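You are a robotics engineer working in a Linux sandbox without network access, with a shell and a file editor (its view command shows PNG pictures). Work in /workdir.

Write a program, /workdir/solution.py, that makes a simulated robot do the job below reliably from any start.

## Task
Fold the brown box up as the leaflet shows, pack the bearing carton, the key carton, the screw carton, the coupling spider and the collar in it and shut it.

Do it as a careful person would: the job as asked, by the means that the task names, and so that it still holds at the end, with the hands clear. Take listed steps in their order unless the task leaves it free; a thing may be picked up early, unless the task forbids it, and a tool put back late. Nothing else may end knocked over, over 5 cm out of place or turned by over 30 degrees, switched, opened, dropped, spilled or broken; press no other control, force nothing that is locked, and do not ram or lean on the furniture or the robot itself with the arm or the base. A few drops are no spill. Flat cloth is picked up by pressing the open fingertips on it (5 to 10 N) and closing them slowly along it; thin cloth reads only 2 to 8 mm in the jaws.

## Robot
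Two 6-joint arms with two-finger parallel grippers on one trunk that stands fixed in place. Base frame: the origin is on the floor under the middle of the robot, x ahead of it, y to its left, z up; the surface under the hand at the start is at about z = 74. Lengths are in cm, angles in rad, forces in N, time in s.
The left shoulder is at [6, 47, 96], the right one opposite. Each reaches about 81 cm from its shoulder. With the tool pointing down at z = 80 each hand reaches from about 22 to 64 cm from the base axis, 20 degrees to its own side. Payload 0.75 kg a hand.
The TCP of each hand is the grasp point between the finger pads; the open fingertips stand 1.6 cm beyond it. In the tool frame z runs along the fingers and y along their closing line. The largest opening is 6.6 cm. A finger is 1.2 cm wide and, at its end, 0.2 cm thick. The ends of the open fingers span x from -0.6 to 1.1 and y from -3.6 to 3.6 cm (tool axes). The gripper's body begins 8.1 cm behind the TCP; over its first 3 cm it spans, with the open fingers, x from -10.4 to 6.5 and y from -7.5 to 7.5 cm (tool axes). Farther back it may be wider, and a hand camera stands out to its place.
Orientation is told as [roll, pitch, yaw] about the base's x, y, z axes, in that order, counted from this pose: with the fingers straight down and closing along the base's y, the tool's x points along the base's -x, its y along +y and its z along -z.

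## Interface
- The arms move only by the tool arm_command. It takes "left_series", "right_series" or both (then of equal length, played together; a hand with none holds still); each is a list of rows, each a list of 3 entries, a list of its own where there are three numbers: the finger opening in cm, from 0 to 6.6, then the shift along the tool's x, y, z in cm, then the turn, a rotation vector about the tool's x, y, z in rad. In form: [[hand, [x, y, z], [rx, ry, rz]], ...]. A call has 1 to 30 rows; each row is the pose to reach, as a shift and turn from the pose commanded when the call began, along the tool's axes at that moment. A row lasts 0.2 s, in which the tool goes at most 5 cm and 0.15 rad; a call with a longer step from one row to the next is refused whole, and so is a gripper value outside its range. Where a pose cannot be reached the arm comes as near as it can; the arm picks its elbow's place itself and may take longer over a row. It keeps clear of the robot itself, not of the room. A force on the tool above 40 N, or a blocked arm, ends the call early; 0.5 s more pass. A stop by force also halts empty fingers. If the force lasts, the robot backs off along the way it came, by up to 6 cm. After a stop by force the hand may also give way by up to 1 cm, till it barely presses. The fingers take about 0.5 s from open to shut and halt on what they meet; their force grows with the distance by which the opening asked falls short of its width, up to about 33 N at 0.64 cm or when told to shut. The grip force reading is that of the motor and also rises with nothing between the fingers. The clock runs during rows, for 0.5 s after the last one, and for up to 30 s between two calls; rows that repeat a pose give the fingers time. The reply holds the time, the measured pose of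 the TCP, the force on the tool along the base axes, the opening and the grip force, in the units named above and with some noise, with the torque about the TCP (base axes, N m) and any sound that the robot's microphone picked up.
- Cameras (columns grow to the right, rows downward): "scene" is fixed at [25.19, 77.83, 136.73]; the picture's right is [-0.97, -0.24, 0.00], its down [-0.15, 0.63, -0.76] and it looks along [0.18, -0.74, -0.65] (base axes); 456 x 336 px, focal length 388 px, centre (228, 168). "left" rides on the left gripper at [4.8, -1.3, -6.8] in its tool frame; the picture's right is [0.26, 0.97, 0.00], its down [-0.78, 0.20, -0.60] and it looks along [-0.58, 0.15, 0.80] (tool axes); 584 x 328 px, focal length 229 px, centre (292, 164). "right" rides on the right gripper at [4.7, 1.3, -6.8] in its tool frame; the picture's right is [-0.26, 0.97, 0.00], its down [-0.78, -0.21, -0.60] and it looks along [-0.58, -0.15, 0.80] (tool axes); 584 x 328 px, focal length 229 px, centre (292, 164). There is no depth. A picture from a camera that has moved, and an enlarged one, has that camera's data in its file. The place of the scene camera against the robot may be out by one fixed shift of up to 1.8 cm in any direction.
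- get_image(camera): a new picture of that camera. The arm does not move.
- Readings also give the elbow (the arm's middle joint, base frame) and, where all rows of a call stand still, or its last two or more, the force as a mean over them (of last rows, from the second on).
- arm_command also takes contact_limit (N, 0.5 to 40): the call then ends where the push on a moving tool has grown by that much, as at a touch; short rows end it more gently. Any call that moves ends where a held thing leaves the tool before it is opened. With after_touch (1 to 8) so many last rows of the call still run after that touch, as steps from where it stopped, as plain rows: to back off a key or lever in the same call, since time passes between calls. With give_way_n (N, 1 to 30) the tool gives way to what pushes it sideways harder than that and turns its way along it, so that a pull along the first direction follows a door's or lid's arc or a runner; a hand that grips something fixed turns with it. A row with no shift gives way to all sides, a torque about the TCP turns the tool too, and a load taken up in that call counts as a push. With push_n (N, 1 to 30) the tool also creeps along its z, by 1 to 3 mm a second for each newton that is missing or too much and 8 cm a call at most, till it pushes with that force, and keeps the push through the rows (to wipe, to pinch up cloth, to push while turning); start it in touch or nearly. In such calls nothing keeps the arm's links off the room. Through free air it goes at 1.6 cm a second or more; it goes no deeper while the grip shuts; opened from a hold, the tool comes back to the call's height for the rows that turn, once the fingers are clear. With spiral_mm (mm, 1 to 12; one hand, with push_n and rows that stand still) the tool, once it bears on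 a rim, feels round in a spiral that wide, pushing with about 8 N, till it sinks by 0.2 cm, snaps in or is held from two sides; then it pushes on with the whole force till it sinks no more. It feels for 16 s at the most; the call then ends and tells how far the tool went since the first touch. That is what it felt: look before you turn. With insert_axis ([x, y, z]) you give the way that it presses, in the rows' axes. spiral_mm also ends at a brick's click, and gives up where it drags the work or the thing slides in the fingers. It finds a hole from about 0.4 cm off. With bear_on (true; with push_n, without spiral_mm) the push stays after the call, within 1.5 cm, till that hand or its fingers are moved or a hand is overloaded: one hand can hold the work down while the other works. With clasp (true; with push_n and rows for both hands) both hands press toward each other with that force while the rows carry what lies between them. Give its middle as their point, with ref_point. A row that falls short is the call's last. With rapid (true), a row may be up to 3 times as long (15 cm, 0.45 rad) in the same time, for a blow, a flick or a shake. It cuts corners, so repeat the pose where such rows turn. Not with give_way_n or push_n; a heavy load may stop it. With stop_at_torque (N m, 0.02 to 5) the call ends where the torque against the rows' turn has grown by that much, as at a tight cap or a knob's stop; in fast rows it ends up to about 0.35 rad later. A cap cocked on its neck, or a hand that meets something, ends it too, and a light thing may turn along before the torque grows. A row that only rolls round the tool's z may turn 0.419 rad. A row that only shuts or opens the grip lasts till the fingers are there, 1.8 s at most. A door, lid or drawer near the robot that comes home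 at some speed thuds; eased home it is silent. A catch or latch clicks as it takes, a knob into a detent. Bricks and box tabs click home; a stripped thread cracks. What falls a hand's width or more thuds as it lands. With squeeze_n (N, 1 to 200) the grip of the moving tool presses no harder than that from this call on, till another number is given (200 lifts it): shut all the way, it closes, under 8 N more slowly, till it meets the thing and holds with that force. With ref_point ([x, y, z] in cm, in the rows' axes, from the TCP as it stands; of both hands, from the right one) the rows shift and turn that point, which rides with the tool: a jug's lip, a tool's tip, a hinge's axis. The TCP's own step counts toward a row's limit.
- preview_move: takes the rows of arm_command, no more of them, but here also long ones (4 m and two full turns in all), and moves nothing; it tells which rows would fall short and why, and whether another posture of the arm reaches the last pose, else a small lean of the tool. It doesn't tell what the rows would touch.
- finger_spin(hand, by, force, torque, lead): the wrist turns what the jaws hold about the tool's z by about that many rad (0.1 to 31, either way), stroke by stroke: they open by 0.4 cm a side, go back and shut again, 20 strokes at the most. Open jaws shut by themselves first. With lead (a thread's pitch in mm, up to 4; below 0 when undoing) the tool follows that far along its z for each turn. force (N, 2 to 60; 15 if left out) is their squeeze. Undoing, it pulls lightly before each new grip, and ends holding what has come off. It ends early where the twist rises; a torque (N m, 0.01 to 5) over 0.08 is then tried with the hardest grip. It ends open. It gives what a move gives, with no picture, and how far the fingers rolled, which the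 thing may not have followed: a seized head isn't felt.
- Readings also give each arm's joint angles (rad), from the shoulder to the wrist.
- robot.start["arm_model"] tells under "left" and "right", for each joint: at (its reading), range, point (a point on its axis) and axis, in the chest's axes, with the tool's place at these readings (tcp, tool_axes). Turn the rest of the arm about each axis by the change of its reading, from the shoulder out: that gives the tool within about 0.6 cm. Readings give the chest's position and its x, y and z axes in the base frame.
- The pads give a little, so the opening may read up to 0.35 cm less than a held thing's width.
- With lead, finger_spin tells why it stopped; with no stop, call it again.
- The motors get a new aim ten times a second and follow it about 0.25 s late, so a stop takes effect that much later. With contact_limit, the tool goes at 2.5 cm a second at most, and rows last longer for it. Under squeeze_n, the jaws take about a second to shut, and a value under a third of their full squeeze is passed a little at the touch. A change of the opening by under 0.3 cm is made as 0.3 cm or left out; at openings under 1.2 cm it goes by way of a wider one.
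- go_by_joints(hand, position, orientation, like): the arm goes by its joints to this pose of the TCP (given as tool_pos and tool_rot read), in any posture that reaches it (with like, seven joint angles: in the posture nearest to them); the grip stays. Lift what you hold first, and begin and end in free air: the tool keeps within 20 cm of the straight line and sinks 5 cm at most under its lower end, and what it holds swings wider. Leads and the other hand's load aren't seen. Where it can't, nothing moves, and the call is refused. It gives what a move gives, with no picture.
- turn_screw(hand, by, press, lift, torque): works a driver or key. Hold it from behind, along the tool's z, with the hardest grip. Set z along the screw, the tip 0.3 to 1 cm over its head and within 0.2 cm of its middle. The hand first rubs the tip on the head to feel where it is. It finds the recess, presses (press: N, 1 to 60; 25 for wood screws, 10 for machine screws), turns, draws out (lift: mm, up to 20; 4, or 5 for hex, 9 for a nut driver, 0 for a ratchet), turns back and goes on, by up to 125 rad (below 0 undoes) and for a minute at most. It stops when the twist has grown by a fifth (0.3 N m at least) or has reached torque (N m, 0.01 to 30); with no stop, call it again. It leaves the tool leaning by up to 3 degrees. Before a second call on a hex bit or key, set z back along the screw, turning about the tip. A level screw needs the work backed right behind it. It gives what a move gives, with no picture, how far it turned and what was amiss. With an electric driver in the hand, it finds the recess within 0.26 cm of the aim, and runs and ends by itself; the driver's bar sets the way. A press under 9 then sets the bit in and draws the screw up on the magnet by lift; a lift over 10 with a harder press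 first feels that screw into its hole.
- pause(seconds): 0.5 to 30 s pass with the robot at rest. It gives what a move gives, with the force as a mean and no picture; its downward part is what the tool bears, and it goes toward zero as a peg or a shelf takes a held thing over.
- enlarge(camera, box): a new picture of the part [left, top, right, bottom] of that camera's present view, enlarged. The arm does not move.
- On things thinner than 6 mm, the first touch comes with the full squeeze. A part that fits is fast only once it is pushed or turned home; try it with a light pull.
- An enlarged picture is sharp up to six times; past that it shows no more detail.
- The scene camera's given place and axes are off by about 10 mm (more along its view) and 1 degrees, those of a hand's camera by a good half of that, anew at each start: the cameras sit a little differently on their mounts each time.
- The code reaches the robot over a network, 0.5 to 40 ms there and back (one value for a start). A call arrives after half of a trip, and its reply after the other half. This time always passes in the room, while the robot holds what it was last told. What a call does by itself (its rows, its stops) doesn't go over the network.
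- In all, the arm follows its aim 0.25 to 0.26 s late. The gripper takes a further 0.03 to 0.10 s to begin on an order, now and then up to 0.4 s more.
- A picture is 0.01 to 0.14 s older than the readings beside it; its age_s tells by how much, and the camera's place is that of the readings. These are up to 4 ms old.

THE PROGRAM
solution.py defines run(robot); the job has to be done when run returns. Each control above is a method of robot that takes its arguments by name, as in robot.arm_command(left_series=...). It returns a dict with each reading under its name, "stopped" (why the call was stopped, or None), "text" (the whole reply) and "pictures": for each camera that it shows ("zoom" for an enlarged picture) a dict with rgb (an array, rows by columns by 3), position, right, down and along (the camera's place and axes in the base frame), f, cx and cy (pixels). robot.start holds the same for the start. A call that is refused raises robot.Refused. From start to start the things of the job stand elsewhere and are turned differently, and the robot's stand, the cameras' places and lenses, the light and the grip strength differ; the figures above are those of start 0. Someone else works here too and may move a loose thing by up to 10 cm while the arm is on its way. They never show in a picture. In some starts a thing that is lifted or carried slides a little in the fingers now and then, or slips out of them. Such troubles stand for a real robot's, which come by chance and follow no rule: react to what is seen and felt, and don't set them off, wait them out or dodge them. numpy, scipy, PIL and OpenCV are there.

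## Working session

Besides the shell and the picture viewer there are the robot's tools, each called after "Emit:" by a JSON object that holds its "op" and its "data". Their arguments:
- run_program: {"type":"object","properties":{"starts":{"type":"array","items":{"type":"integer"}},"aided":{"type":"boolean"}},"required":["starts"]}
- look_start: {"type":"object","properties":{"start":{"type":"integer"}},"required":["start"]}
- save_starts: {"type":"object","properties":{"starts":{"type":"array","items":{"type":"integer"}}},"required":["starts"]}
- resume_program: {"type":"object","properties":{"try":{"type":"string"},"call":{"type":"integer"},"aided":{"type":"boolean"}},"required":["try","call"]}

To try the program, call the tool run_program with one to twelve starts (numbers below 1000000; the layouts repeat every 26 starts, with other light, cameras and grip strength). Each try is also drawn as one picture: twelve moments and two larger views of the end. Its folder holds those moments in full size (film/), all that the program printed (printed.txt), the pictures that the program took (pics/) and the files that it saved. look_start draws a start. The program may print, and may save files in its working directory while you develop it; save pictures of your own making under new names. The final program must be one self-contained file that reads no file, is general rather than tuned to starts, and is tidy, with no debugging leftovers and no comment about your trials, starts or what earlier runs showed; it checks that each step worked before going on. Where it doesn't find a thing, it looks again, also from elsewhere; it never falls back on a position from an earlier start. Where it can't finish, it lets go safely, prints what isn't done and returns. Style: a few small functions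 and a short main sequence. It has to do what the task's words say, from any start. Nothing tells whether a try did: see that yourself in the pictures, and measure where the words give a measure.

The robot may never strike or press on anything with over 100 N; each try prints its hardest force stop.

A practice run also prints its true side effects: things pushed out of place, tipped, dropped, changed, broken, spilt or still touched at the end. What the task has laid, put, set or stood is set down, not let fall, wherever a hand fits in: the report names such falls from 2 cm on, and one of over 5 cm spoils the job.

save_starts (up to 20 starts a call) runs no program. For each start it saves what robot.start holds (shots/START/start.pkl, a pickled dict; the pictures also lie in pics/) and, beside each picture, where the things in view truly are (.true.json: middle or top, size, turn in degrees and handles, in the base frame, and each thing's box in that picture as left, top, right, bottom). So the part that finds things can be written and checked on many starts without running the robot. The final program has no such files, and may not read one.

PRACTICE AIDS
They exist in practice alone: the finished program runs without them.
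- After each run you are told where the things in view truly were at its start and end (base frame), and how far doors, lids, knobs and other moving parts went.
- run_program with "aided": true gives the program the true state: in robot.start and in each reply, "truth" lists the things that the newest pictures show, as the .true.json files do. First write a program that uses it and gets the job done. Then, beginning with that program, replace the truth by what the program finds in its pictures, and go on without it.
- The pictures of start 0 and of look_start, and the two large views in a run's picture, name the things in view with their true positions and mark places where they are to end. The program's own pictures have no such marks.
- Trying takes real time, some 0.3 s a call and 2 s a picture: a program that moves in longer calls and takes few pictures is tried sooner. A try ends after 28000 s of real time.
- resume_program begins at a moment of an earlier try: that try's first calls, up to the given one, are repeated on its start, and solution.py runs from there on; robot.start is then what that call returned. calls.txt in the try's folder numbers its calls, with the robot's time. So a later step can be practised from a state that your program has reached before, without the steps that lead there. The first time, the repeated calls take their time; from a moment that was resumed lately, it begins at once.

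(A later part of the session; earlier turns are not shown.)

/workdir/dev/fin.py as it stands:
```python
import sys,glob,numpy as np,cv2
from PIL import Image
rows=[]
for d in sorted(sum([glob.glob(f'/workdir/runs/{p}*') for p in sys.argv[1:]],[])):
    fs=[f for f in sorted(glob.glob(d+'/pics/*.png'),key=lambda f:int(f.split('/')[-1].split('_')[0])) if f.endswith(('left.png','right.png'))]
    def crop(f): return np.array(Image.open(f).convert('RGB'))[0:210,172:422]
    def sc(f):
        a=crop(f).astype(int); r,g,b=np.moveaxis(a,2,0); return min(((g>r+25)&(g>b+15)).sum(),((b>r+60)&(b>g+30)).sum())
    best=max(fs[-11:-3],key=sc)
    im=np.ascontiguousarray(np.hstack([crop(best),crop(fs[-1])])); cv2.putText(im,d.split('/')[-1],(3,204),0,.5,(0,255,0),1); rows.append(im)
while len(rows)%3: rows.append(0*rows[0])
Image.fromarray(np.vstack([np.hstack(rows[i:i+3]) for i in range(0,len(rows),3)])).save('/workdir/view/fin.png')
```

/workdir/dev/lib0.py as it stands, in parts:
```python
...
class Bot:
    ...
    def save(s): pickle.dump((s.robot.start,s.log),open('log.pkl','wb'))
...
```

View /workdir/view/fin.png

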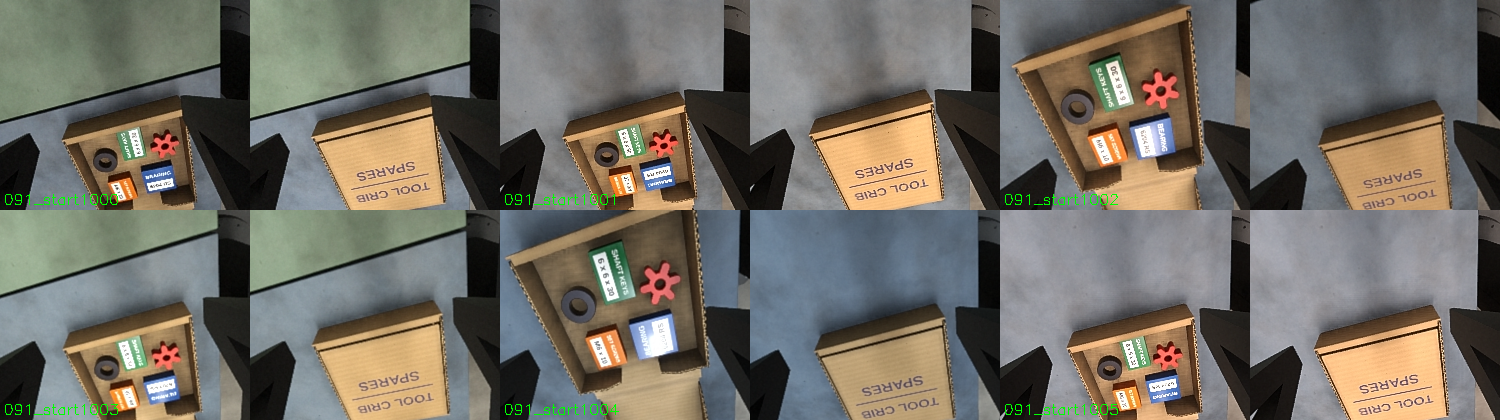

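Emit:
{"op": "run_program", "data": {"starts": [1006,1007,1008,1009,1010,1011,1012,1013]}}

```text
start 1006: the program ran to its end; ended at 1987 s after 981 calls; force stops 0; side effects: none; picture: runs/092_start1006/film.png
truly, at the start (base frame, cm): brown box middle [39.3, -13.1, 74.1], turned 16.0 degrees; bearing carton middle [55.5, 22.3, 74.9], turned 75.0 degrees; brown box inside top [39.2, -12.9, 74.3], turned 16.0 degrees; key carton middle [61.1, 4.6, 74.9], turned 0.0 degrees; screw carton middle [55.6, -8.7, 75.0], turned 42.0 degrees; coupling spider middle [59.8, -27.1, 74.8], turned -154.0 degrees; collar middle [59.0, -18.8, 74.8], turned -125.0 degrees; brown box right lid wing middle [42.3, 10.7, 74.1], turned to 0.0 degrees (shut 90.0, open 0.0); brown box lid middle [33.2, 7.7, 74.1], turned to 0.0 degrees (shut 90.0, open 0.0); brown box right back ear middle [46.3, 0.5, 74.1], turned to 0.0 degrees (shut 90.0, open 0.0); brown box lid flap middle [30.4, 17.4, 74.1], turned to 0.0 degrees (shut 90.0, open 0.0); brown box back wall middle [36.2, -2.4, 74.1], turned to -0.0 degrees (shut 90.0, open 0.0); brown box left lid wing middle [24.0, 5.3, 74.1], turned to 0.0 degrees (shut 90.0, open 0.0); brown box wall top middle [43.2, -26.3, 74.1], turned to 0.0 degrees (shut 90.0, open 0.0); brown box inner wall middle [43.9, -28.9, 74.1], turned to 0.0 degrees (shut 90.0, open 0.0); brown box front wall middle [42.4, -23.7, 74.1], turned to -0.0 degrees (shut 90.0, open 0.0)
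truly, at the end (base frame, cm): brown box wall top middle [33.0, -13.5, 78.9], turned to 91.8 degrees (shut 90.0, open 0.0); yellow hex key middle [30.5, 41.5, 80.0], turned -90.0 degrees; brown box front wall middle [33.1, -13.9, 76.6], turned to 89.4 degrees (shut 90.0, open 0.0); brown box lid flap middle [33.0, -12.7, 76.9], turned to 86.7 degrees (shut 90.0, open 0.0); brown box inner wall middle [33.0, -13.2, 76.6], turned to 87.3 degrees (shut 90.0, open 0.0); brown box lid middle [32.8, -4.5, 78.9], turned to 92.9 degrees (shut 90.0, open 0.0); brown box left lid wing middle [25.1, -5.0, 77.0], turned to 88.6 degrees (shut 90.0, open 0.0); brown box left side middle [24.6, -5.4, 76.6], turned to 89.5 degrees (shut 90.0, open 0.0); key block middle [30.5, 41.5, 76.1], turned -90.0 degrees; brown box back wall middle [32.6, 3.6, 76.6], turned to 87.4 degrees (shut 90.0, open 0.0); brown box right side middle [41.0, -5.0, 76.6], turned to 89.9 degrees (shut 90.0, open 0.0); small drill bush middle [39.8, 41.0, 75.7], turned -90.0 degrees; small drill bush middle [44.9, 41.0, 75.7], turned -90.0 degrees; rest button middle [42.4, 46.0, 75.5], turned -90.0 degrees; large drill bush middle [50.0, 41.0, 75.7], turned -90.0 degrees; bush block middle [47.5, 43.5, 74.6], turned -90.0 degrees
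truly, parts that move: brown box right lid wing turns from 90 (shut) to 0 (open) degrees: 0 at the start, 0 to 162.1 on the way, 95.5 at the end; brown box lid turns from 90 (shut) to 0 (open) degrees: 0 at the start, -3.3 to 92.9 on the way, 92.9 at the end; brown box right back ear turns from 90 (shut) to 0 (open) degrees: 0 at the start, -75.4 to 151.4 on the way, 89.4 at the end; brown box lid flap turns from 90 (shut) to 0 (open) degrees: 0 at the start, 0 to 123.4 on the way, 86.7 at the end; brown box back wall turns from 90 (shut) to 0 (open) degrees: -0 at the start, -0.9 to 90.5 on the way, 87.4 at the end; brown box left lid wing turns from 90 (shut) to 0 (open) degrees: 0 at the start, 0 to 155.8 on the way, 88.6 at the end; brown box wall top turns from 90 (shut) to 0 (open) degrees: 0 at the start, 0 to 96.7 on the way, 91.8 at the end; brown box inner wall turns from 90 (shut) to 0 (open) degrees: 0 at the start, -0.1 to 106 on the way, 87.3 at the end

start 1007: the program ran to its end; ended at 1868 s after 903 calls; force stops 0; side effects: none; picture: runs/092_start1007/film.png
truly, at the start (base frame, cm): brown box middle [36.0, -11.9, 74.1], turned 9.0 degrees; bearing carton middle [50.5, 28.2, 74.9], turned -47.0 degrees; brown box inside top [36.0, -11.7, 74.3], turned 9.0 degrees; key carton middle [56.4, -4.2, 74.9], turned 138.0 degrees; screw carton middle [55.0, 4.7, 75.0], turned -101.0 degrees; coupling spider middle [56.3, -17.9, 74.8], turned -49.0 degrees; collar middle [54.0, -25.9, 74.8], turned -164.0 degrees; brown box lid middle [32.5, 9.4, 74.1], turned to 0.0 degrees (shut 90.0, open 0.0); brown box lid flap middle [30.9, 19.4, 74.1], turned to 0.0 degrees (shut 90.0, open 0.0); brown box front wall middle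 [37.8, -22.8, 74.1], turned to -0.0 degrees (shut 90.0, open 0.0); brown box right lid wing middle [41.9, 11.3, 74.1], turned to 0.0 degrees (shut 90.0, open 0.0); brown box wall top middle [38.3, -25.5, 74.1], turned to -0.0 degrees (shut 90.0, open 0.0); brown box left lid wing middle [23.0, 8.2, 74.1], turned to 0.0 degrees (shut 90.0, open 0.0); brown box inner wall middle [38.7, -28.2, 74.1], turned to 0.0 degrees (shut 90.0, open 0.0); brown box left front ear middle [27.4, -24.7, 74.1], turned to -0.0 degrees (shut 90.0, open 0.0); brown box back wall middle [34.2, -1.0, 74.1], turned to -0.0 degrees (shut 90.0, open 0.0)
truly, at the end (base frame, cm): brown box wall top middle [33.4, -14.5, 79.0], turned to 90.6 degrees (shut 90.0, open 0.0); brown box front wall middle [33.4, -14.8, 76.6], turned to 89.4 degrees (shut 90.0, open 0.0); brown box lid flap middle [33.4, -13.7, 77.0], turned to 86.8 degrees (shut 90.0, open 0.0); brown box inner wall middle [33.4, -14.1, 76.6], turned to 88.6 degrees (shut 90.0, open 0.0); yellow hex key middle [30.5, 41.5, 80.0], turned -90.0 degrees; brown box lid middle [33.3, -5.4, 78.9], turned to 92.7 degrees (shut 90.0, open 0.0); brown box left lid wing middle [25.6, -5.8, 77.1], turned to 89.0 degrees (shut 90.0, open 0.0); brown box left side middle [25.2, -6.2, 76.6], turned to 89.8 degrees (shut 90.0, open 0.0); brown box back wall middle [33.3, 2.6, 76.6], turned to 87.4 degrees (shut 90.0, open 0.0); brown box right side middle [41.4, -6.1, 76.6], turned to 90.5 degrees (shut 90.0, open 0.0); key block middle [30.5, 41.5, 76.1], turned -90.0 degrees; small drill bush middle [39.8, 41.0, 75.7], turned -90.0 degrees; small drill bush middle [44.9, 41.0, 75.7], turned -90.0 degrees; rest button middle [42.4, 46.0, 75.5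], turned -90.0 degrees; large drill bush middle [50.0, 41.0, 75.7], turned -90.0 degrees; bush block middle [47.5, 43.5, 74.6], turned -90.0 degrees
truly, parts that move: brown box lid turns from 90 (shut) to 0 (open) degrees: 0 at the start, -4.4 to 92.8 on the way, 92.7 at the end; brown box lid flap turns from 90 (shut) to 0 (open) degrees: 0 at the start, 0 to 120.7 on the way, 86.8 at the end; brown box front wall turns from 90 (shut) to 0 (open) degrees: -0 at the start, -0.2 to 90.6 on the way, 89.4 at the end; brown box right lid wing turns from 90 (shut) to 0 (open) degrees: 0 at the start, 0 to 161.5 on the way, 94.5 at the end; brown box wall top turns from 90 (shut) to 0 (open) degrees: -0 at the start, -0 to 97.4 on the way, 90.6 at the end; brown box left lid wing turns from 90 (shut) to 0 (open) degrees: 0 at the start, 0 to 154.2 on the way, 89 at the end; brown box inner wall turns from 90 (shut) to 0 (open) degrees: 0 at the start, 0 to 108.4 on the way, 88.6 at the end; brown box left front ear turns from 90 (shut) to 0 (open) degrees: -0 at the start, -60.8 to 153.3 on the way, 89.6 at the end

start 1008: the program ran to its end; ended at 2359 s after 1226 calls; force stops 2, the hardest at 40 N; side effects: none; picture: runs/092_start1008/film.png
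truly, at the start (base frame, cm): brown box middle [39.0, -7.5, 74.1], turned 168.0 degrees; bearing carton middle [53.0, 25.5, 74.9], turned 17.0 degrees; brown box inside top [38.9, -7.6, 74.3], turned 168.0 degrees; key carton middle [57.0, 7.5, 74.9], turned -79.0 degrees; screw carton middle [58.7, -2.7, 75.0], turned 160.0 degrees; coupling spider middle [57.1, -14.2, 74.8], turned 165.0 degrees; collar middle [66.9, -23.8, 74.8], turned 83.0 degrees; brown box right front ear middle [31.0, 5.7, 74.1], turned to -0.0 degrees (shut 90.0, open 0.0); brown box inner wall middle [42.4, 8.7, 74.1], turned to 0.0 degrees (shut 90.0, open 0.0); brown box wall top middle [41.9, 6.0, 74.1], turned to 0.0 degrees (shut 90.0, open 0.0); brown box front wall middle [41.3, 3.4, 74.1], turned to -0.0 degrees (shut 90.0, open 0.0); brown box right side middle [28.6, -5.3, 74.1], turned to -0.0 degrees (shut 90.0, open 0.0); brown box right back ear middle [26.4, -16.0, 74.1], turned to 0.0 degrees (shut 90.0, open 0.0); brown box back wall middle [36.7, -18.3, 74.1], turned to 0.0 degrees (shut 90.0, open 0.0); brown box left front ear middle [51.6, 1.3, 74.1], turned to -0.0 degrees (shut 90.0, open 0.0); brown box right lid wing middle [25.0, -26.9, 74.1], turned to 0.0 degrees (shut 90.0, open 0.0)
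truly, at the end (base frame, cm): brown box wall top middle [34.0, 8.1, 79.0], turned to 90.4 degrees (shut 90.0, open 0.0); brown box front wall middle [34.0, 8.4, 76.6], turned to 89.4 degrees (shut 90.0, open 0.0); brown box inner wall middle [34.0, 7.7, 76.6], turned to 88.7 degrees (shut 90.0, open 0.0); brown box lid flap middle [34.0, 7.3, 76.7], turned to 86.2 degrees (shut 90.0, open 0.0); brown box lid middle [33.9, -0.9, 78.8], turned to 93.5 degrees (shut 90.0, open 0.0); yellow hex key middle [30.5, 41.5, 80.0], turned -90.0 degrees; brown box right lid wing middle [26.2, -0.6, 76.9], turned to 88.5 degrees (shut 90.0, open 0.0); brown box right side middle [25.7, -0.1, 76.6], turned to 89.5 degrees (shut 90.0, open 0.0); brown box back wall middle [33.8, -9.0, 76.6], turned to 87.5 degrees (shut 90.0, open 0.0); brown box left side middle [42.1, -0.3, 76.6], turned to 90.1 degrees (shut 90.0, open 0.0); key block middle [30.5, 41.5, 76.1], turned -90.0 degrees; small drill bush middle [39.8, 41.0, 75.7], turned -90.0 degrees; small drill bush middle [44.9, 41.0, 75.7], turned -90.0 degrees; large drill bush middle [50.0, 41.0, 75.7], turned -90.0 degrees; rest button middle [42.4, 46.0, 75.5], turned -90.0 degrees; bush block middle [47.5, 43.5, 74.6], turned -90.0 degrees
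truly, parts that move: brown box right front ear turns from 90 (shut) to 0 (open) degrees: -0 at the start, -45.8 to 153.7 on the way, 89.6 at the end; brown box inner wall turns from 90 (shut) to 0 (open) degrees: 0 at the start, -0.1 to 110.1 on the way, 88.7 at the end; brown box wall top turns from 90 (shut) to 0 (open) degrees: 0 at the start, 0 to 96.9 on the way, 90.4 at the end; brown box front wall turns from 90 (shut) to 0 (open) degrees: -0 at the start, -0.2 to 90.5 on the way, 89.4 at the end; brown box right side turns from 90 (shut) to 0 (open) degrees: -0 at the start, -0 to 151 on the way, 89.5 at the end; brown box right back ear turns from 90 (shut) to 0 (open) degrees: 0 at the start, -45.8 to 154 on the way, 89.4 at the end; brown box back wall turns from 90 (shut) to 0 (open) degrees: 0 at the start, -2.4 to 90.5 on the way, 87.5 at the end; brown box left front ear turns from 90 (shut) to 0 (open) degrees: -0 at the start, -75.6 to 153.2 on the way, 89.6 at the end
While trying to lift the far side: stopped in row 2 (left hand): the force on the tool passed its limit at 40 N (the readings are from after the stop); the commanded pose is now the measured one
While trying to lift the far side: stopped in row 5 (left hand): the force on the tool passed its limit at 40 N (the readings are from after the stop); the commanded pose is now the measured one
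While trying to pack the parts: the bearing carton is not in the fingers

start 1009: the program ran to its end; ended at 1943 s after 947 calls; force stops 0; side effects: none; picture: runs/092_start1009/film.png
truly, at the start (base frame, cm): brown box middle [33.5, -8.6, 74.1], turned -12.0 degrees; bearing carton middle [56.4, 27.9, 74.9], turned -31.0 degrees; brown box inside top [33.5, -8.4, 74.3], turned -12.0 degrees; key carton middle [56.4, 6.5, 74.9], turned 0.0 degrees; screw carton middle [58.8, -10.1, 75.0], turned 82.0 degrees; coupling spider middle [55.9, -17.3, 74.8], turned 14.0 degrees; collar middle [59.4, -24.4, 74.8], turned 73.0 degrees; brown box lid middle [37.8, 12.6, 74.1], turned to 0.0 degrees (shut 90.0, open 0.0); brown box back wall middle [35.7, 2.3, 74.1], turned to -0.0 degrees (shut 90.0, open 0.0); brown box left lid wing middle [28.5, 14.8, 74.1], turned to 0.0 degrees (shut 90.0, open 0.0); brown box left back ear middle [25.4, 4.3, 74.1], turned to 0.0 degrees (shut 90.0, open 0.0); brown box front wall middle [31.3, -19.4, 74.1], turned to -0.0 degrees (shut 90.0, open 0.0); brown box wall top middle [30.7, -22.1, 74.1], turned to -0.0 degrees (shut 90.0, open 0.0); brown box right lid wing middle [47.3, 11.0, 74.1], turned to 0.0 degrees (shut 90.0, open 0.0); brown box inner wall middle [30.2, -24.7, 74.1], turned to 0.0 degrees (shut 90.0, open 0.0); brown box lid flap middle [39.8, 22.5, 74.1], turned to 0.0 degrees (shut 90.0, open 0.0)
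truly, at the end (base frame, cm): brown box wall top middle [33.5, -14.0, 78.9], turned to 91.5 degrees (shut 90.0, open 0.0); brown box front wall middle [33.5, -14.4, 76.6], turned to 89.4 degrees (shut 90.0, open 0.0); brown box lid flap middle [33.4, -13.2, 76.9], turned to 86.7 degrees (shut 90.0, open 0.0); brown box inner wall middle [33.4, -13.7, 76.6], turned to 87.6 degrees (shut 90.0, open 0.0); yellow hex key middle [30.5, 41.5, 80.0], turned -90.0 degrees; brown box lid middle [33.4, -5.0, 78.9], turned to 92.9 degrees (shut 90.0, open 0.0); brown box left lid wing middle [25.6, -5.4, 77.0], turned to 89.0 degrees (shut 90.0, open 0.0); brown box left side middle [25.2, -5.8, 76.6], turned to 89.4 degrees (shut 90.0, open 0.0); brown box back wall middle [33.3, 3.1, 76.6], turned to 87.4 degrees (shut 90.0, open 0.0); key block middle [30.5, 41.5, 76.1], turned -90.0 degrees; brown box right side middle [41.5, -5.6, 76.6], turned to 89.7 degrees (shut 90.0, open 0.0); small drill bush middle [39.8, 41.0, 75.7], turned -90.0 degrees; small drill bush middle [44.9, 41.0, 75.7], turned -90.0 degrees; rest button middle [42.4, 46.0, 75.5], turned -90.0 degrees; large drill bush middle [50.0, 41.0, 75.7], turned -90.0 degrees; bush block middle [47.5, 43.5, 74.6], turned -90.0 degrees
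truly, parts that move: brown box lid turns from 90 (shut) to 0 (open) degrees: 0 at the start, -3.3 to 92.9 on the way, 92.9 at the end; brown box back wall turns from 90 (shut) to 0 (open) degrees: -0 at the start, -1.7 to 90.5 on the way, 87.4 at the end; brown box left lid wing turns from 90 (shut) to 0 (open) degrees: 0 at the start, 0 to 155.9 on the way, 89 at the end; brown box left back ear turns from 90 (shut) to 0 (open) degrees: 0 at the start, -59.1 to 154 on the way, 89.4 at the end; brown box front wall turns from 90 (shut) to 0 (open) degrees: -0 at the start, -0.2 to 90.6 on the way, 89.4 at the end; brown box wall top turns from 90 (shut) to 0 (open) degrees: -0 at the start, -0.1 to 97.4 on the way, 91.5 at the end; brown box right lid wing turns from 90 (shut) to 0 (open) degrees: 0 at the start, 0 to 160.5 on the way, 94.1 at the end; brown box inner wall turns from 90 (shut) to 0 (open) degrees: 0 at the start, -0.1 to 103.8 on the way, 87.6 at the end

start 1010: the program ran to its end; ended at 1925 s after 965 calls; force stops 0; side effects: none; picture: runs/092_start1010/film.png
truly, at the start (base frame, cm): brown box middle [35.2, 4.2, 74.1], turned 28.0 degrees; bearing carton middle [59.6, 22.7, 74.9], turned 97.0 degrees; brown box inside top [35.2, 4.3, 74.3], turned 28.0 degrees; key carton middle [55.0, 9.1, 74.9], turned 53.0 degrees; screw carton middle [56.2, -0.2, 75.0], turned -89.0 degrees; coupling spider middle [54.7, -10.0, 74.8], turned 2.0 degrees; collar middle [56.7, -17.9, 74.8], turned -36.0 degrees; brown box back wall middle [30.0, 13.9, 74.1], turned to -0.0 degrees (shut 90.0, open 0.0); brown box right back ear middle [39.3, 18.9, 74.1], turned to 0.0 degrees (shut 90.0, open 0.0); brown box lid middle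 [25.0, 23.2, 74.1], turned to -0.0 degrees (shut 90.0, open 0.0); brown box right lid wing middle [33.2, 28.0, 74.1], turned to 0.0 degrees (shut 90.0, open 0.0); brown box left back ear middle [20.7, 8.9, 74.1], turned to 0.0 degrees (shut 90.0, open 0.0); brown box right side middle [44.5, 9.2, 74.1], turned to -0.0 degrees (shut 90.0, open 0.0); yellow hex key middle [30.5, 41.5, 80.0], turned -90.0 degrees; brown box left front ear middle [31.3, -10.7, 74.1], turned to -0.0 degrees (shut 90.0, open 0.0); brown box left lid wing middle [16.4, 19.0, 74.1], turned to 0.0 degrees (shut 90.0, open 0.0)
truly, at the end (base frame, cm): brown box wall top middle [34.4, -14.3, 78.9], turned to 90.7 degrees (shut 90.0, open 0.0); brown box front wall middle [34.4, -14.7, 76.6], turned to 89.4 degrees (shut 90.0, open 0.0); brown box lid flap middle [34.4, -13.5, 76.9], turned to 86.8 degrees (shut 90.0, open 0.0); brown box inner wall middle [34.4, -14.0, 76.6], turned to 88.4 degrees (shut 90.0, open 0.0); yellow hex key middle [30.5, 41.5, 80.0], turned -90.0 degrees; brown box lid middle [34.2, -5.3, 78.9], turned to 92.8 degrees (shut 90.0, open 0.0); brown box left lid wing middle [26.4, -5.8, 77.1], turned to 88.6 degrees (shut 90.0, open 0.0); brown box left side middle [26.0, -6.2, 76.6], turned to 89.7 degrees (shut 90.0, open 0.0); brown box back wall middle [33.9, 2.8, 76.6], turned to 87.4 degrees (shut 90.0, open 0.0); key block middle [30.5, 41.5, 76.1], turned -90.0 degrees; brown box right side middle [42.3, -5.8, 76.6], turned to 90.3 degrees (shut 90.0, open 0.0); small drill bush middle [39.8, 41.0, 75.7], turned -90.0 degrees; small drill bush middle [44.9, 41.0, 75.7], turned -90.0 degrees; rest button middle [42.4, 46.0, 75.5], turned -90.0 degrees;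 large drill bush middle [50.0, 41.0, 75.7], turned -90.0 degrees; bush block middle [47.5, 43.5, 74.6], turned -90.0 degrees
truly, parts that move: brown box back wall turns from 90 (shut) to 0 (open) degrees: -0 at the start, -2.7 to 90.5 on the way, 87.4 at the end; brown box right back ear turns from 90 (shut) to 0 (open) degrees: 0 at the start, -75.1 to 152.9 on the way, 89.4 at the end; brown box lid turns from 90 (shut) to 0 (open) degrees: -0 at the start, -3.3 to 92.8 on the way, 92.8 at the end; brown box right lid wing turns from 90 (shut) to 0 (open) degrees: 0 at the start, 0 to 162.9 on the way, 96.1 at the end; brown box left back ear turns from 90 (shut) to 0 (open) degrees: 0 at the start, -64.1 to 154.2 on the way, 89.4 at the end; brown box right side turns from 90 (shut) to 0 (open) degrees: -0 at the start, -0 to 159.8 on the way, 90.3 at the end; brown box left front ear turns from 90 (shut) to 0 (open) degrees: -0 at the start, -64.2 to 153.8 on the way, 89.6 at the end; brown box left lid wing turns from 90 (shut) to 0 (open) degrees: 0 at the start, 0 to 157.1 on the way, 88.6 at the end

start 1011: the program ran to its end; ended at 1973 s after 999 calls; force stops 0; side effects: none; picture: runs/092_start1011/film.png
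truly, at the start (base frame, cm): brown box middle [32.2, 2.0, 74.1], turned -9.0 degrees; bearing carton middle [59.7, 18.1, 74.9], turned 121.0 degrees; brown box inside top [32.3, 2.1, 74.3], turned -9.0 degrees; key carton middle [59.4, 31.2, 74.9], turned -126.0 degrees; screw carton middle [57.2, 9.5, 75.0], turned -70.0 degrees; coupling spider middle [48.2, -6.9, 74.8], turned -115.0 degrees; collar middle [56.8, 0.8, 74.8], turned 43.0 degrees; brown box lid flap middle [37.4, 33.2, 74.1], turned to 0.0 degrees (shut 90.0, open 0.0); brown box lid middle [35.8, 23.3, 74.1], turned to 0.0 degrees (shut 90.0, open 0.0); brown box right lid wing middle [45.3, 22.0, 74.1], turned to 0.0 degrees (shut 90.0, open 0.0); brown box left lid wing middle [26.4, 25.2, 74.1], turned to 0.0 degrees (shut 90.0, open 0.0); yellow hex key middle [30.5, 51.5, 80.0], turned -90.0 degrees; brown box back wall middle [34.0, 12.9, 74.1], turned to -0.0 degrees (shut 90.0, open 0.0); brown box right back ear middle [44.4, 11.1, 74.1], turned to 0.0 degrees (shut 90.0, open 0.0); small drill bush middle [39.8, 51.0, 75.7], turned -90.0 degrees; small drill bush middle [44.9, 51.0, 75.7], turned -90.0 degrees
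truly, at the end (base frame, cm): brown box middle [33.2, -5.7, 74.1], turned 0.0 degrees; brown box wall top middle [33.3, -14.1, 79.0], turned to 89.5 degrees (shut 90.0, open 0.0); brown box front wall middle [33.3, -14.4, 76.6], turned to 89.4 degrees (shut 90.0, open 0.0); brown box lid flap middle [33.3, -13.2, 76.9], turned to 86.7 degrees (shut 90.0, open 0.0); brown box inner wall middle [33.3, -13.7, 76.6], turned to 89.7 degrees (shut 90.0, open 0.0); brown box lid middle [33.2, -5.0, 78.9], turned to 93.0 degrees (shut 90.0, open 0.0); brown box left lid wing middle [25.5, -5.4, 77.0], turned to 88.6 degrees (shut 90.0, open 0.0); brown box left side middle [25.0, -5.8, 76.6], turned to 89.3 degrees (shut 90.0, open 0.0); brown box back wall middle [33.1, 3.1, 76.6], turned to 87.4 degrees (shut 90.0, open 0.0); brown box right side middle [41.4, -5.6, 76.6], turned to 90.5 degrees (shut 90.0, open 0.0); key block middle [30.5, 51.5, 76.1], turned -90.0 degrees; small drill bush middle [39.8, 51.0, 75.7], turned -90.0 degrees; small drill bush middle [44.9, 51.0, 75.7], turned -90.0 degrees; large drill bush middle [50.0, 51.0, 75.7], turned -90.0 degrees; bush block middle [47.5, 53.5, 74.6], turned -90.0 degrees; large drill bush middle [55.1, 51.0, 75.7], turned -90.0 degrees
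truly, parts that move: brown box lid flap turns from 90 (shut) to 0 (open) degrees: 0 at the start, 0 to 117.5 on the way, 86.7 at the end; brown box lid turns from 90 (shut) to 0 (open) degrees: 0 at the start, -3.3 to 93 on the way, 93 at the end; brown box right lid wing turns from 90 (shut) to 0 (open) degrees: 0 at the start, 0 to 159.8 on the way, 94.1 at the end; brown box left lid wing turns from 90 (shut) to 0 (open) degrees: 0 at the start, 0 to 155.2 on the way, 88.6 at the end; brown box back wall turns from 90 (shut) to 0 (open) degrees: -0 at the start, -2.2 to 90.5 on the way, 87.4 at the end; brown box right back ear turns from 90 (shut) to 0 (open) degrees: 0 at the start, -73 to 151.8 on the way, 89.4 at the end; brown box left side turns from 90 (shut) to 0 (open) degrees: -0 at the start, -0 to 152.9 on the way, 89.3 at the end; brown box left back ear turns from 90 (shut) to 0 (open) degrees: 0 at the start, -52.3 to 154.4 on the way, 89.4 at the end

start 1012: the program ran to its end; ended at 1909 s after 927 calls; force stops 0; side effects: none; picture: runs/092_start1012/film.png
truly, at the start (base frame, cm): brown box middle [35.1, 17.0, 74.1], turned 29.0 degrees; bearing carton middle [54.8, 37.6, 74.9], turned -75.0 degrees; brown box inside top [35.0, 17.1, 74.3], turned 29.0 degrees; key carton middle [56.8, 25.8, 74.9], turned 162.0 degrees; screw carton middle [55.7, 9.6, 75.0], turned -98.0 degrees; coupling spider middle [59.0, -10.5, 74.8], turned -61.0 degrees; collar middle [58.8, -1.3, 74.8], turned -35.0 degrees; brown box right back ear middle [38.8, 31.8, 74.1], turned to 0.0 degrees (shut 90.0, open 0.0); brown box right lid wing middle [32.6, 40.8, 74.1], turned to 0.0 degrees (shut 90.0, open 0.0); yellow hex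 key middle [30.5, 56.5, 80.0], turned -90.0 degrees; brown box back wall middle [29.6, 26.6, 74.1], turned to -0.0 degrees (shut 90.0, open 0.0); brown box lid middle [24.4, 35.8, 74.1], turned to -0.0 degrees (shut 90.0, open 0.0); brown box right side middle [44.3, 22.2, 74.1], turned to -0.0 degrees (shut 90.0, open 0.0); small drill bush middle [39.8, 56.0, 75.7], turned -90.0 degrees; brown box lid flap middle [19.5, 44.6, 74.1], turned to 0.0 degrees (shut 90.0, open 0.0); key block middle [30.5, 56.5, 76.1], turned -90.0 degrees
truly, at the end (base frame, cm): brown box wall top middle [34.1, -14.3, 78.9], turned to 90.6 degrees (shut 90.0, open 0.0); brown box front wall middle [34.1, -14.6, 76.6], turned to 89.4 degrees (shut 90.0, open 0.0); brown box lid flap middle [34.1, -13.5, 76.9], turned to 86.7 degrees (shut 90.0, open 0.0); brown box inner wall middle [34.1, -13.9, 76.6], turned to 88.5 degrees (shut 90.0, open 0.0); brown box lid middle [33.9, -5.2, 78.9], turned to 92.9 degrees (shut 90.0, open 0.0); brown box left lid wing middle [26.2, -5.6, 77.0], turned to 89.0 degrees (shut 90.0, open 0.0); brown box left side middle [25.8, -6.0, 76.6], turned to 89.6 degrees (shut 90.0, open 0.0); brown box back wall middle [33.8, 2.8, 76.6], turned to 87.4 degrees (shut 90.0, open 0.0); brown box right side middle [42.1, -5.8, 76.6], turned to 89.9 degrees (shut 90.0, open 0.0); yellow hex key middle [30.5, 56.5, 80.0], turned -90.0 degrees; key block middle [30.5, 56.5, 76.1], turned -90.0 degrees; small drill bush middle [39.8, 56.0, 75.7], turned -90.0 degrees; small drill bush middle [44.9, 56.0, 75.7], turned -90.0 degrees; large drill bush middle [50.0, 56.0, 75.7], turned -90.0 degrees
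truly, parts that move: brown box right back ear turns from 90 (shut) to 0 (open) degrees: 0 at the start, -74.3 to 152.5 on the way, 89.4 at the end; brown box right lid wing turns from 90 (shut) to 0 (open) degrees: 0 at the start, 0 to 162.4 on the way, 95.8 at the end; brown box back wall turns from 90 (shut) to 0 (open) degrees: -0 at the start, -1.7 to 90.5 on the way, 87.4 at the end; brown box lid turns from 90 (shut) to 0 (open) degrees: -0 at the start, -3.2 to 92.9 on the way, 92.9 at the end; brown box right side turns from 90 (shut) to 0 (open) degrees: -0 at the start, -0 to 159.6 on the way, 89.9 at the end; brown box lid flap turns from 90 (shut) to 0 (open) degrees: 0 at the start, 0 to 121.4 on the way, 86.7 at the end; brown box left front ear turns from 90 (shut) to 0 (open) degrees: -0 at the start, -65.4 to 153.5 on the way, 89.6 at the end; brown box left side turns from 90 (shut) to 0 (open) degrees: 0 at the start, 0 to 156.7 on the way, 89.6 at the end

start 1013: the program ran to its end; ended at 1945 s after 953 calls; force stops 0; side effects: none; picture: runs/092_start1013/film.png
truly, at the start (base frame, cm): brown box middle [38.2, -9.8, 74.1], turned 14.0 degrees; bearing carton middle [58.7, -1.0, 74.9], turned 133.0 degrees; brown box inside top [38.2, -9.6, 74.3], turned 14.0 degrees; key carton middle [57.5, 7.1, 74.9], turned 162.0 degrees; screw carton middle [45.5, 29.1, 75.0], turned 133.0 degrees; coupling spider middle [59.6, -12.5, 74.8], turned -173.0 degrees; collar middle [58.9, -22.7, 74.8], turned -48.0 degrees; brown box lid middle [33.0, 11.2, 74.1], turned to 0.0 degrees (shut 90.0, open 0.0); brown box right lid wing middle [42.3, 13.8, 74.1], turned to 0.0 degrees (shut 90.0, open 0.0); brown box back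 wall middle [35.6, 1.0, 74.1], turned to -0.0 degrees (shut 90.0, open 0.0); brown box left lid wing middle [23.7, 9.3, 74.1], turned to 0.0 degrees (shut 90.0, open 0.0); brown box lid flap middle [30.6, 21.0, 74.1], turned to 0.0 degrees (shut 90.0, open 0.0); brown box right back ear middle [45.8, 3.5, 74.1], turned to 0.0 degrees (shut 90.0, open 0.0); brown box left back ear middle [25.3, -1.6, 74.1], turned to 0.0 degrees (shut 90.0, open 0.0); brown box left side middle [27.9, -12.3, 74.1], turned to 0.0 degrees (shut 90.0, open 0.0); brown box left front ear middle [30.6, -23.2, 74.1], turned to -0.0 degrees (shut 90.0, open 0.0)
truly, at the end (base frame, cm): brown box wall top middle [34.5, -13.8, 78.9], turned to 91.3 degrees (shut 90.0, open 0.0); brown box front wall middle [34.6, -14.2, 76.6], turned to 89.4 degrees (shut 90.0, open 0.0); brown box lid flap middle [34.5, -13.0, 76.9], turned to 86.7 degrees (shut 90.0, open 0.0); yellow hex key middle [30.5, 41.5, 80.0], turned -90.0 degrees; brown box inner wall middle [34.5, -13.5, 76.6], turned to 87.8 degrees (shut 90.0, open 0.0); brown box lid middle [34.2, -4.8, 78.9], turned to 92.9 degrees (shut 90.0, open 0.0); brown box left lid wing middle [26.5, -5.3, 77.0], turned to 88.9 degrees (shut 90.0, open 0.0); brown box left side middle [26.1, -5.8, 76.6], turned to 89.5 degrees (shut 90.0, open 0.0); key block middle [30.5, 41.5, 76.1], turned -90.0 degrees; brown box back wall middle [34.0, 3.3, 76.6], turned to 87.4 degrees (shut 90.0, open 0.0); brown box right side middle [42.4, -5.2, 76.6], turned to 90.1 degrees (shut 90.0, open 0.0); small drill bush middle [39.8, 41.0, 75.7], turned -90.0 degrees; small drill bush middle [44.9, 41.0, 75.7], turned -90.0 degrees; rest button middle [42.4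, 46.0, 75.5], turned -90.0 degrees; large drill bush middle [50.0, 41.0, 75.7], turned -90.0 degrees; bush block middle [47.5, 43.5, 74.6], turned -90.0 degrees
truly, parts that move: brown box lid turns from 90 (shut) to 0 (open) degrees: 0 at the start, -3.5 to 92.9 on the way, 92.9 at the end; brown box right lid wing turns from 90 (shut) to 0 (open) degrees: 0 at the start, 0 to 160.1 on the way, 94.4 at the end; brown box back wall turns from 90 (shut) to 0 (open) degrees: -0 at the start, -1.5 to 90.5 on the way, 87.4 at the end; brown box left lid wing turns from 90 (shut) to 0 (open) degrees: 0 at the start, 0 to 156.6 on the way, 88.9 at the end; brown box lid flap turns from 90 (shut) to 0 (open) degrees: 0 at the start, 0 to 124.3 on the way, 86.7 at the end; brown box right back ear turns from 90 (shut) to 0 (open) degrees: 0 at the start, -75 to 152.3 on the way, 89.4 at the end; brown box left back ear turns from 90 (shut) to 0 (open) degrees: 0 at the start, -53.9 to 153.9 on the way, 89.4 at the end; brown box left side turns from 90 (shut) to 0 (open) degrees: 0 at the start, 0 to 153.3 on the way, 89.5 at the end
```

```bash
cd /workdir; python dev/fin.py 092; cp /tmp/final_v1.py dev/final_v1.py; head -3 runs/092_start1008/calls.txt | cut -c1-200; for d in runs/09[12]*; do echo -n "$(grep -c 'squeeze_n.\{1,3\}24' $d/calls.txt) "; done
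```

```text
1 3.5 s arm_command
2 7.5 s arm_command
3 8.2 s go_by_joints
0 0 0 0 0 0 0 0 0 0 0 0 0 0 
```

View /workdir/view/fin.png

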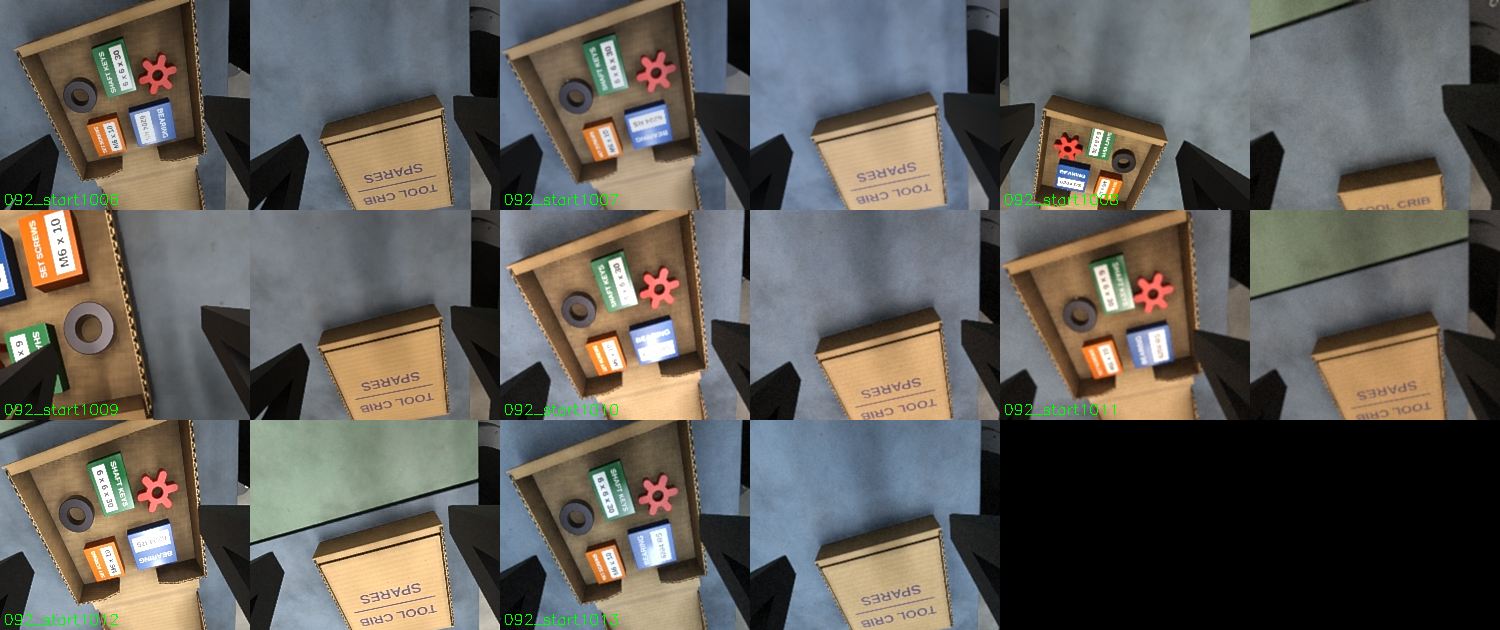

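```bash
cd /workdir; for d in runs/09[12]*; do echo "$d $(grep pause $d/calls.txt | cut -d' ' -f1 | awk '{printf "%d ",$1-p; p=$1}')"; done; python - <<'E'
import glob,numpy as np
from PIL import Image
def fs(d): return [f for f in sorted(glob.glob(d+'/pics/*.png'),key=lambda f:int(f.split('/')[-1].split('_')[0])) if f.endswith(('left.png','right.png'))]
a=fs('/workdir/runs/092_start1009')
Image.fromarray(np.hstack([np.array(Image.open(a[i]).convert('RGB'))[:260,150:450] for i in (-8,-4)])).save('/workdir/view/a.png')
E
```

```text
runs/091_start1000 157 79 264 18 110 77 42 269 42 
runs/091_start1001 155 77 245 18 58 77 24 222 43 
runs/091_start1002 156 59 247 18 110 59 24 178 42 
runs/091_start1003 157 77 246 18 58 59 24 197 42 
runs/091_start1004 137 77 245 18 112 59 24 162 42 
runs/091_start1005 156 95 264 18 112 59 24 183 43 
runs/092_start1006 155 93 265 18 112 59 24 209 42 
runs/092_start1007 137 77 246 18 58 59 24 238 42 
runs/092_start1008 156 232 282 18 110 77 42 263 42 
runs/092_start1009 155 77 248 18 112 59 24 207 43 
runs/092_start1010 138 95 248 18 92 77 42 209 42 
runs/092_start1011 174 113 264 18 110 59 24 190 43 
runs/092_start1012 157 77 247 18 58 59 24 241 42 
runs/092_start1013 137 77 244 18 112 59 24 236 42 
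```

View /workdir/view/a.png

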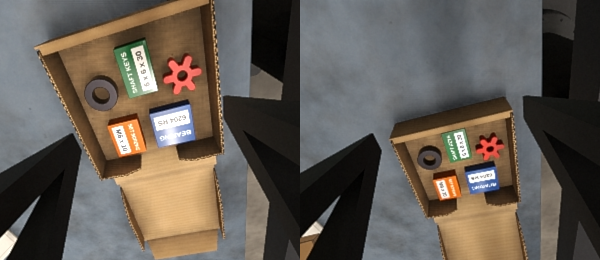

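```bash
cd /workdir; cmp solution.py dev/final_v1.py && echo same; grep -nE "open\(|truth|pickle|import os|print\(" solution.py
```

```text
same
799:            print(f'While trying to {goal}: {trouble}')
1193:def lay_open(rig, box):
1674:        print(f'Gave up: {trouble}. Not done: {", ".join(jobs)}.')
```

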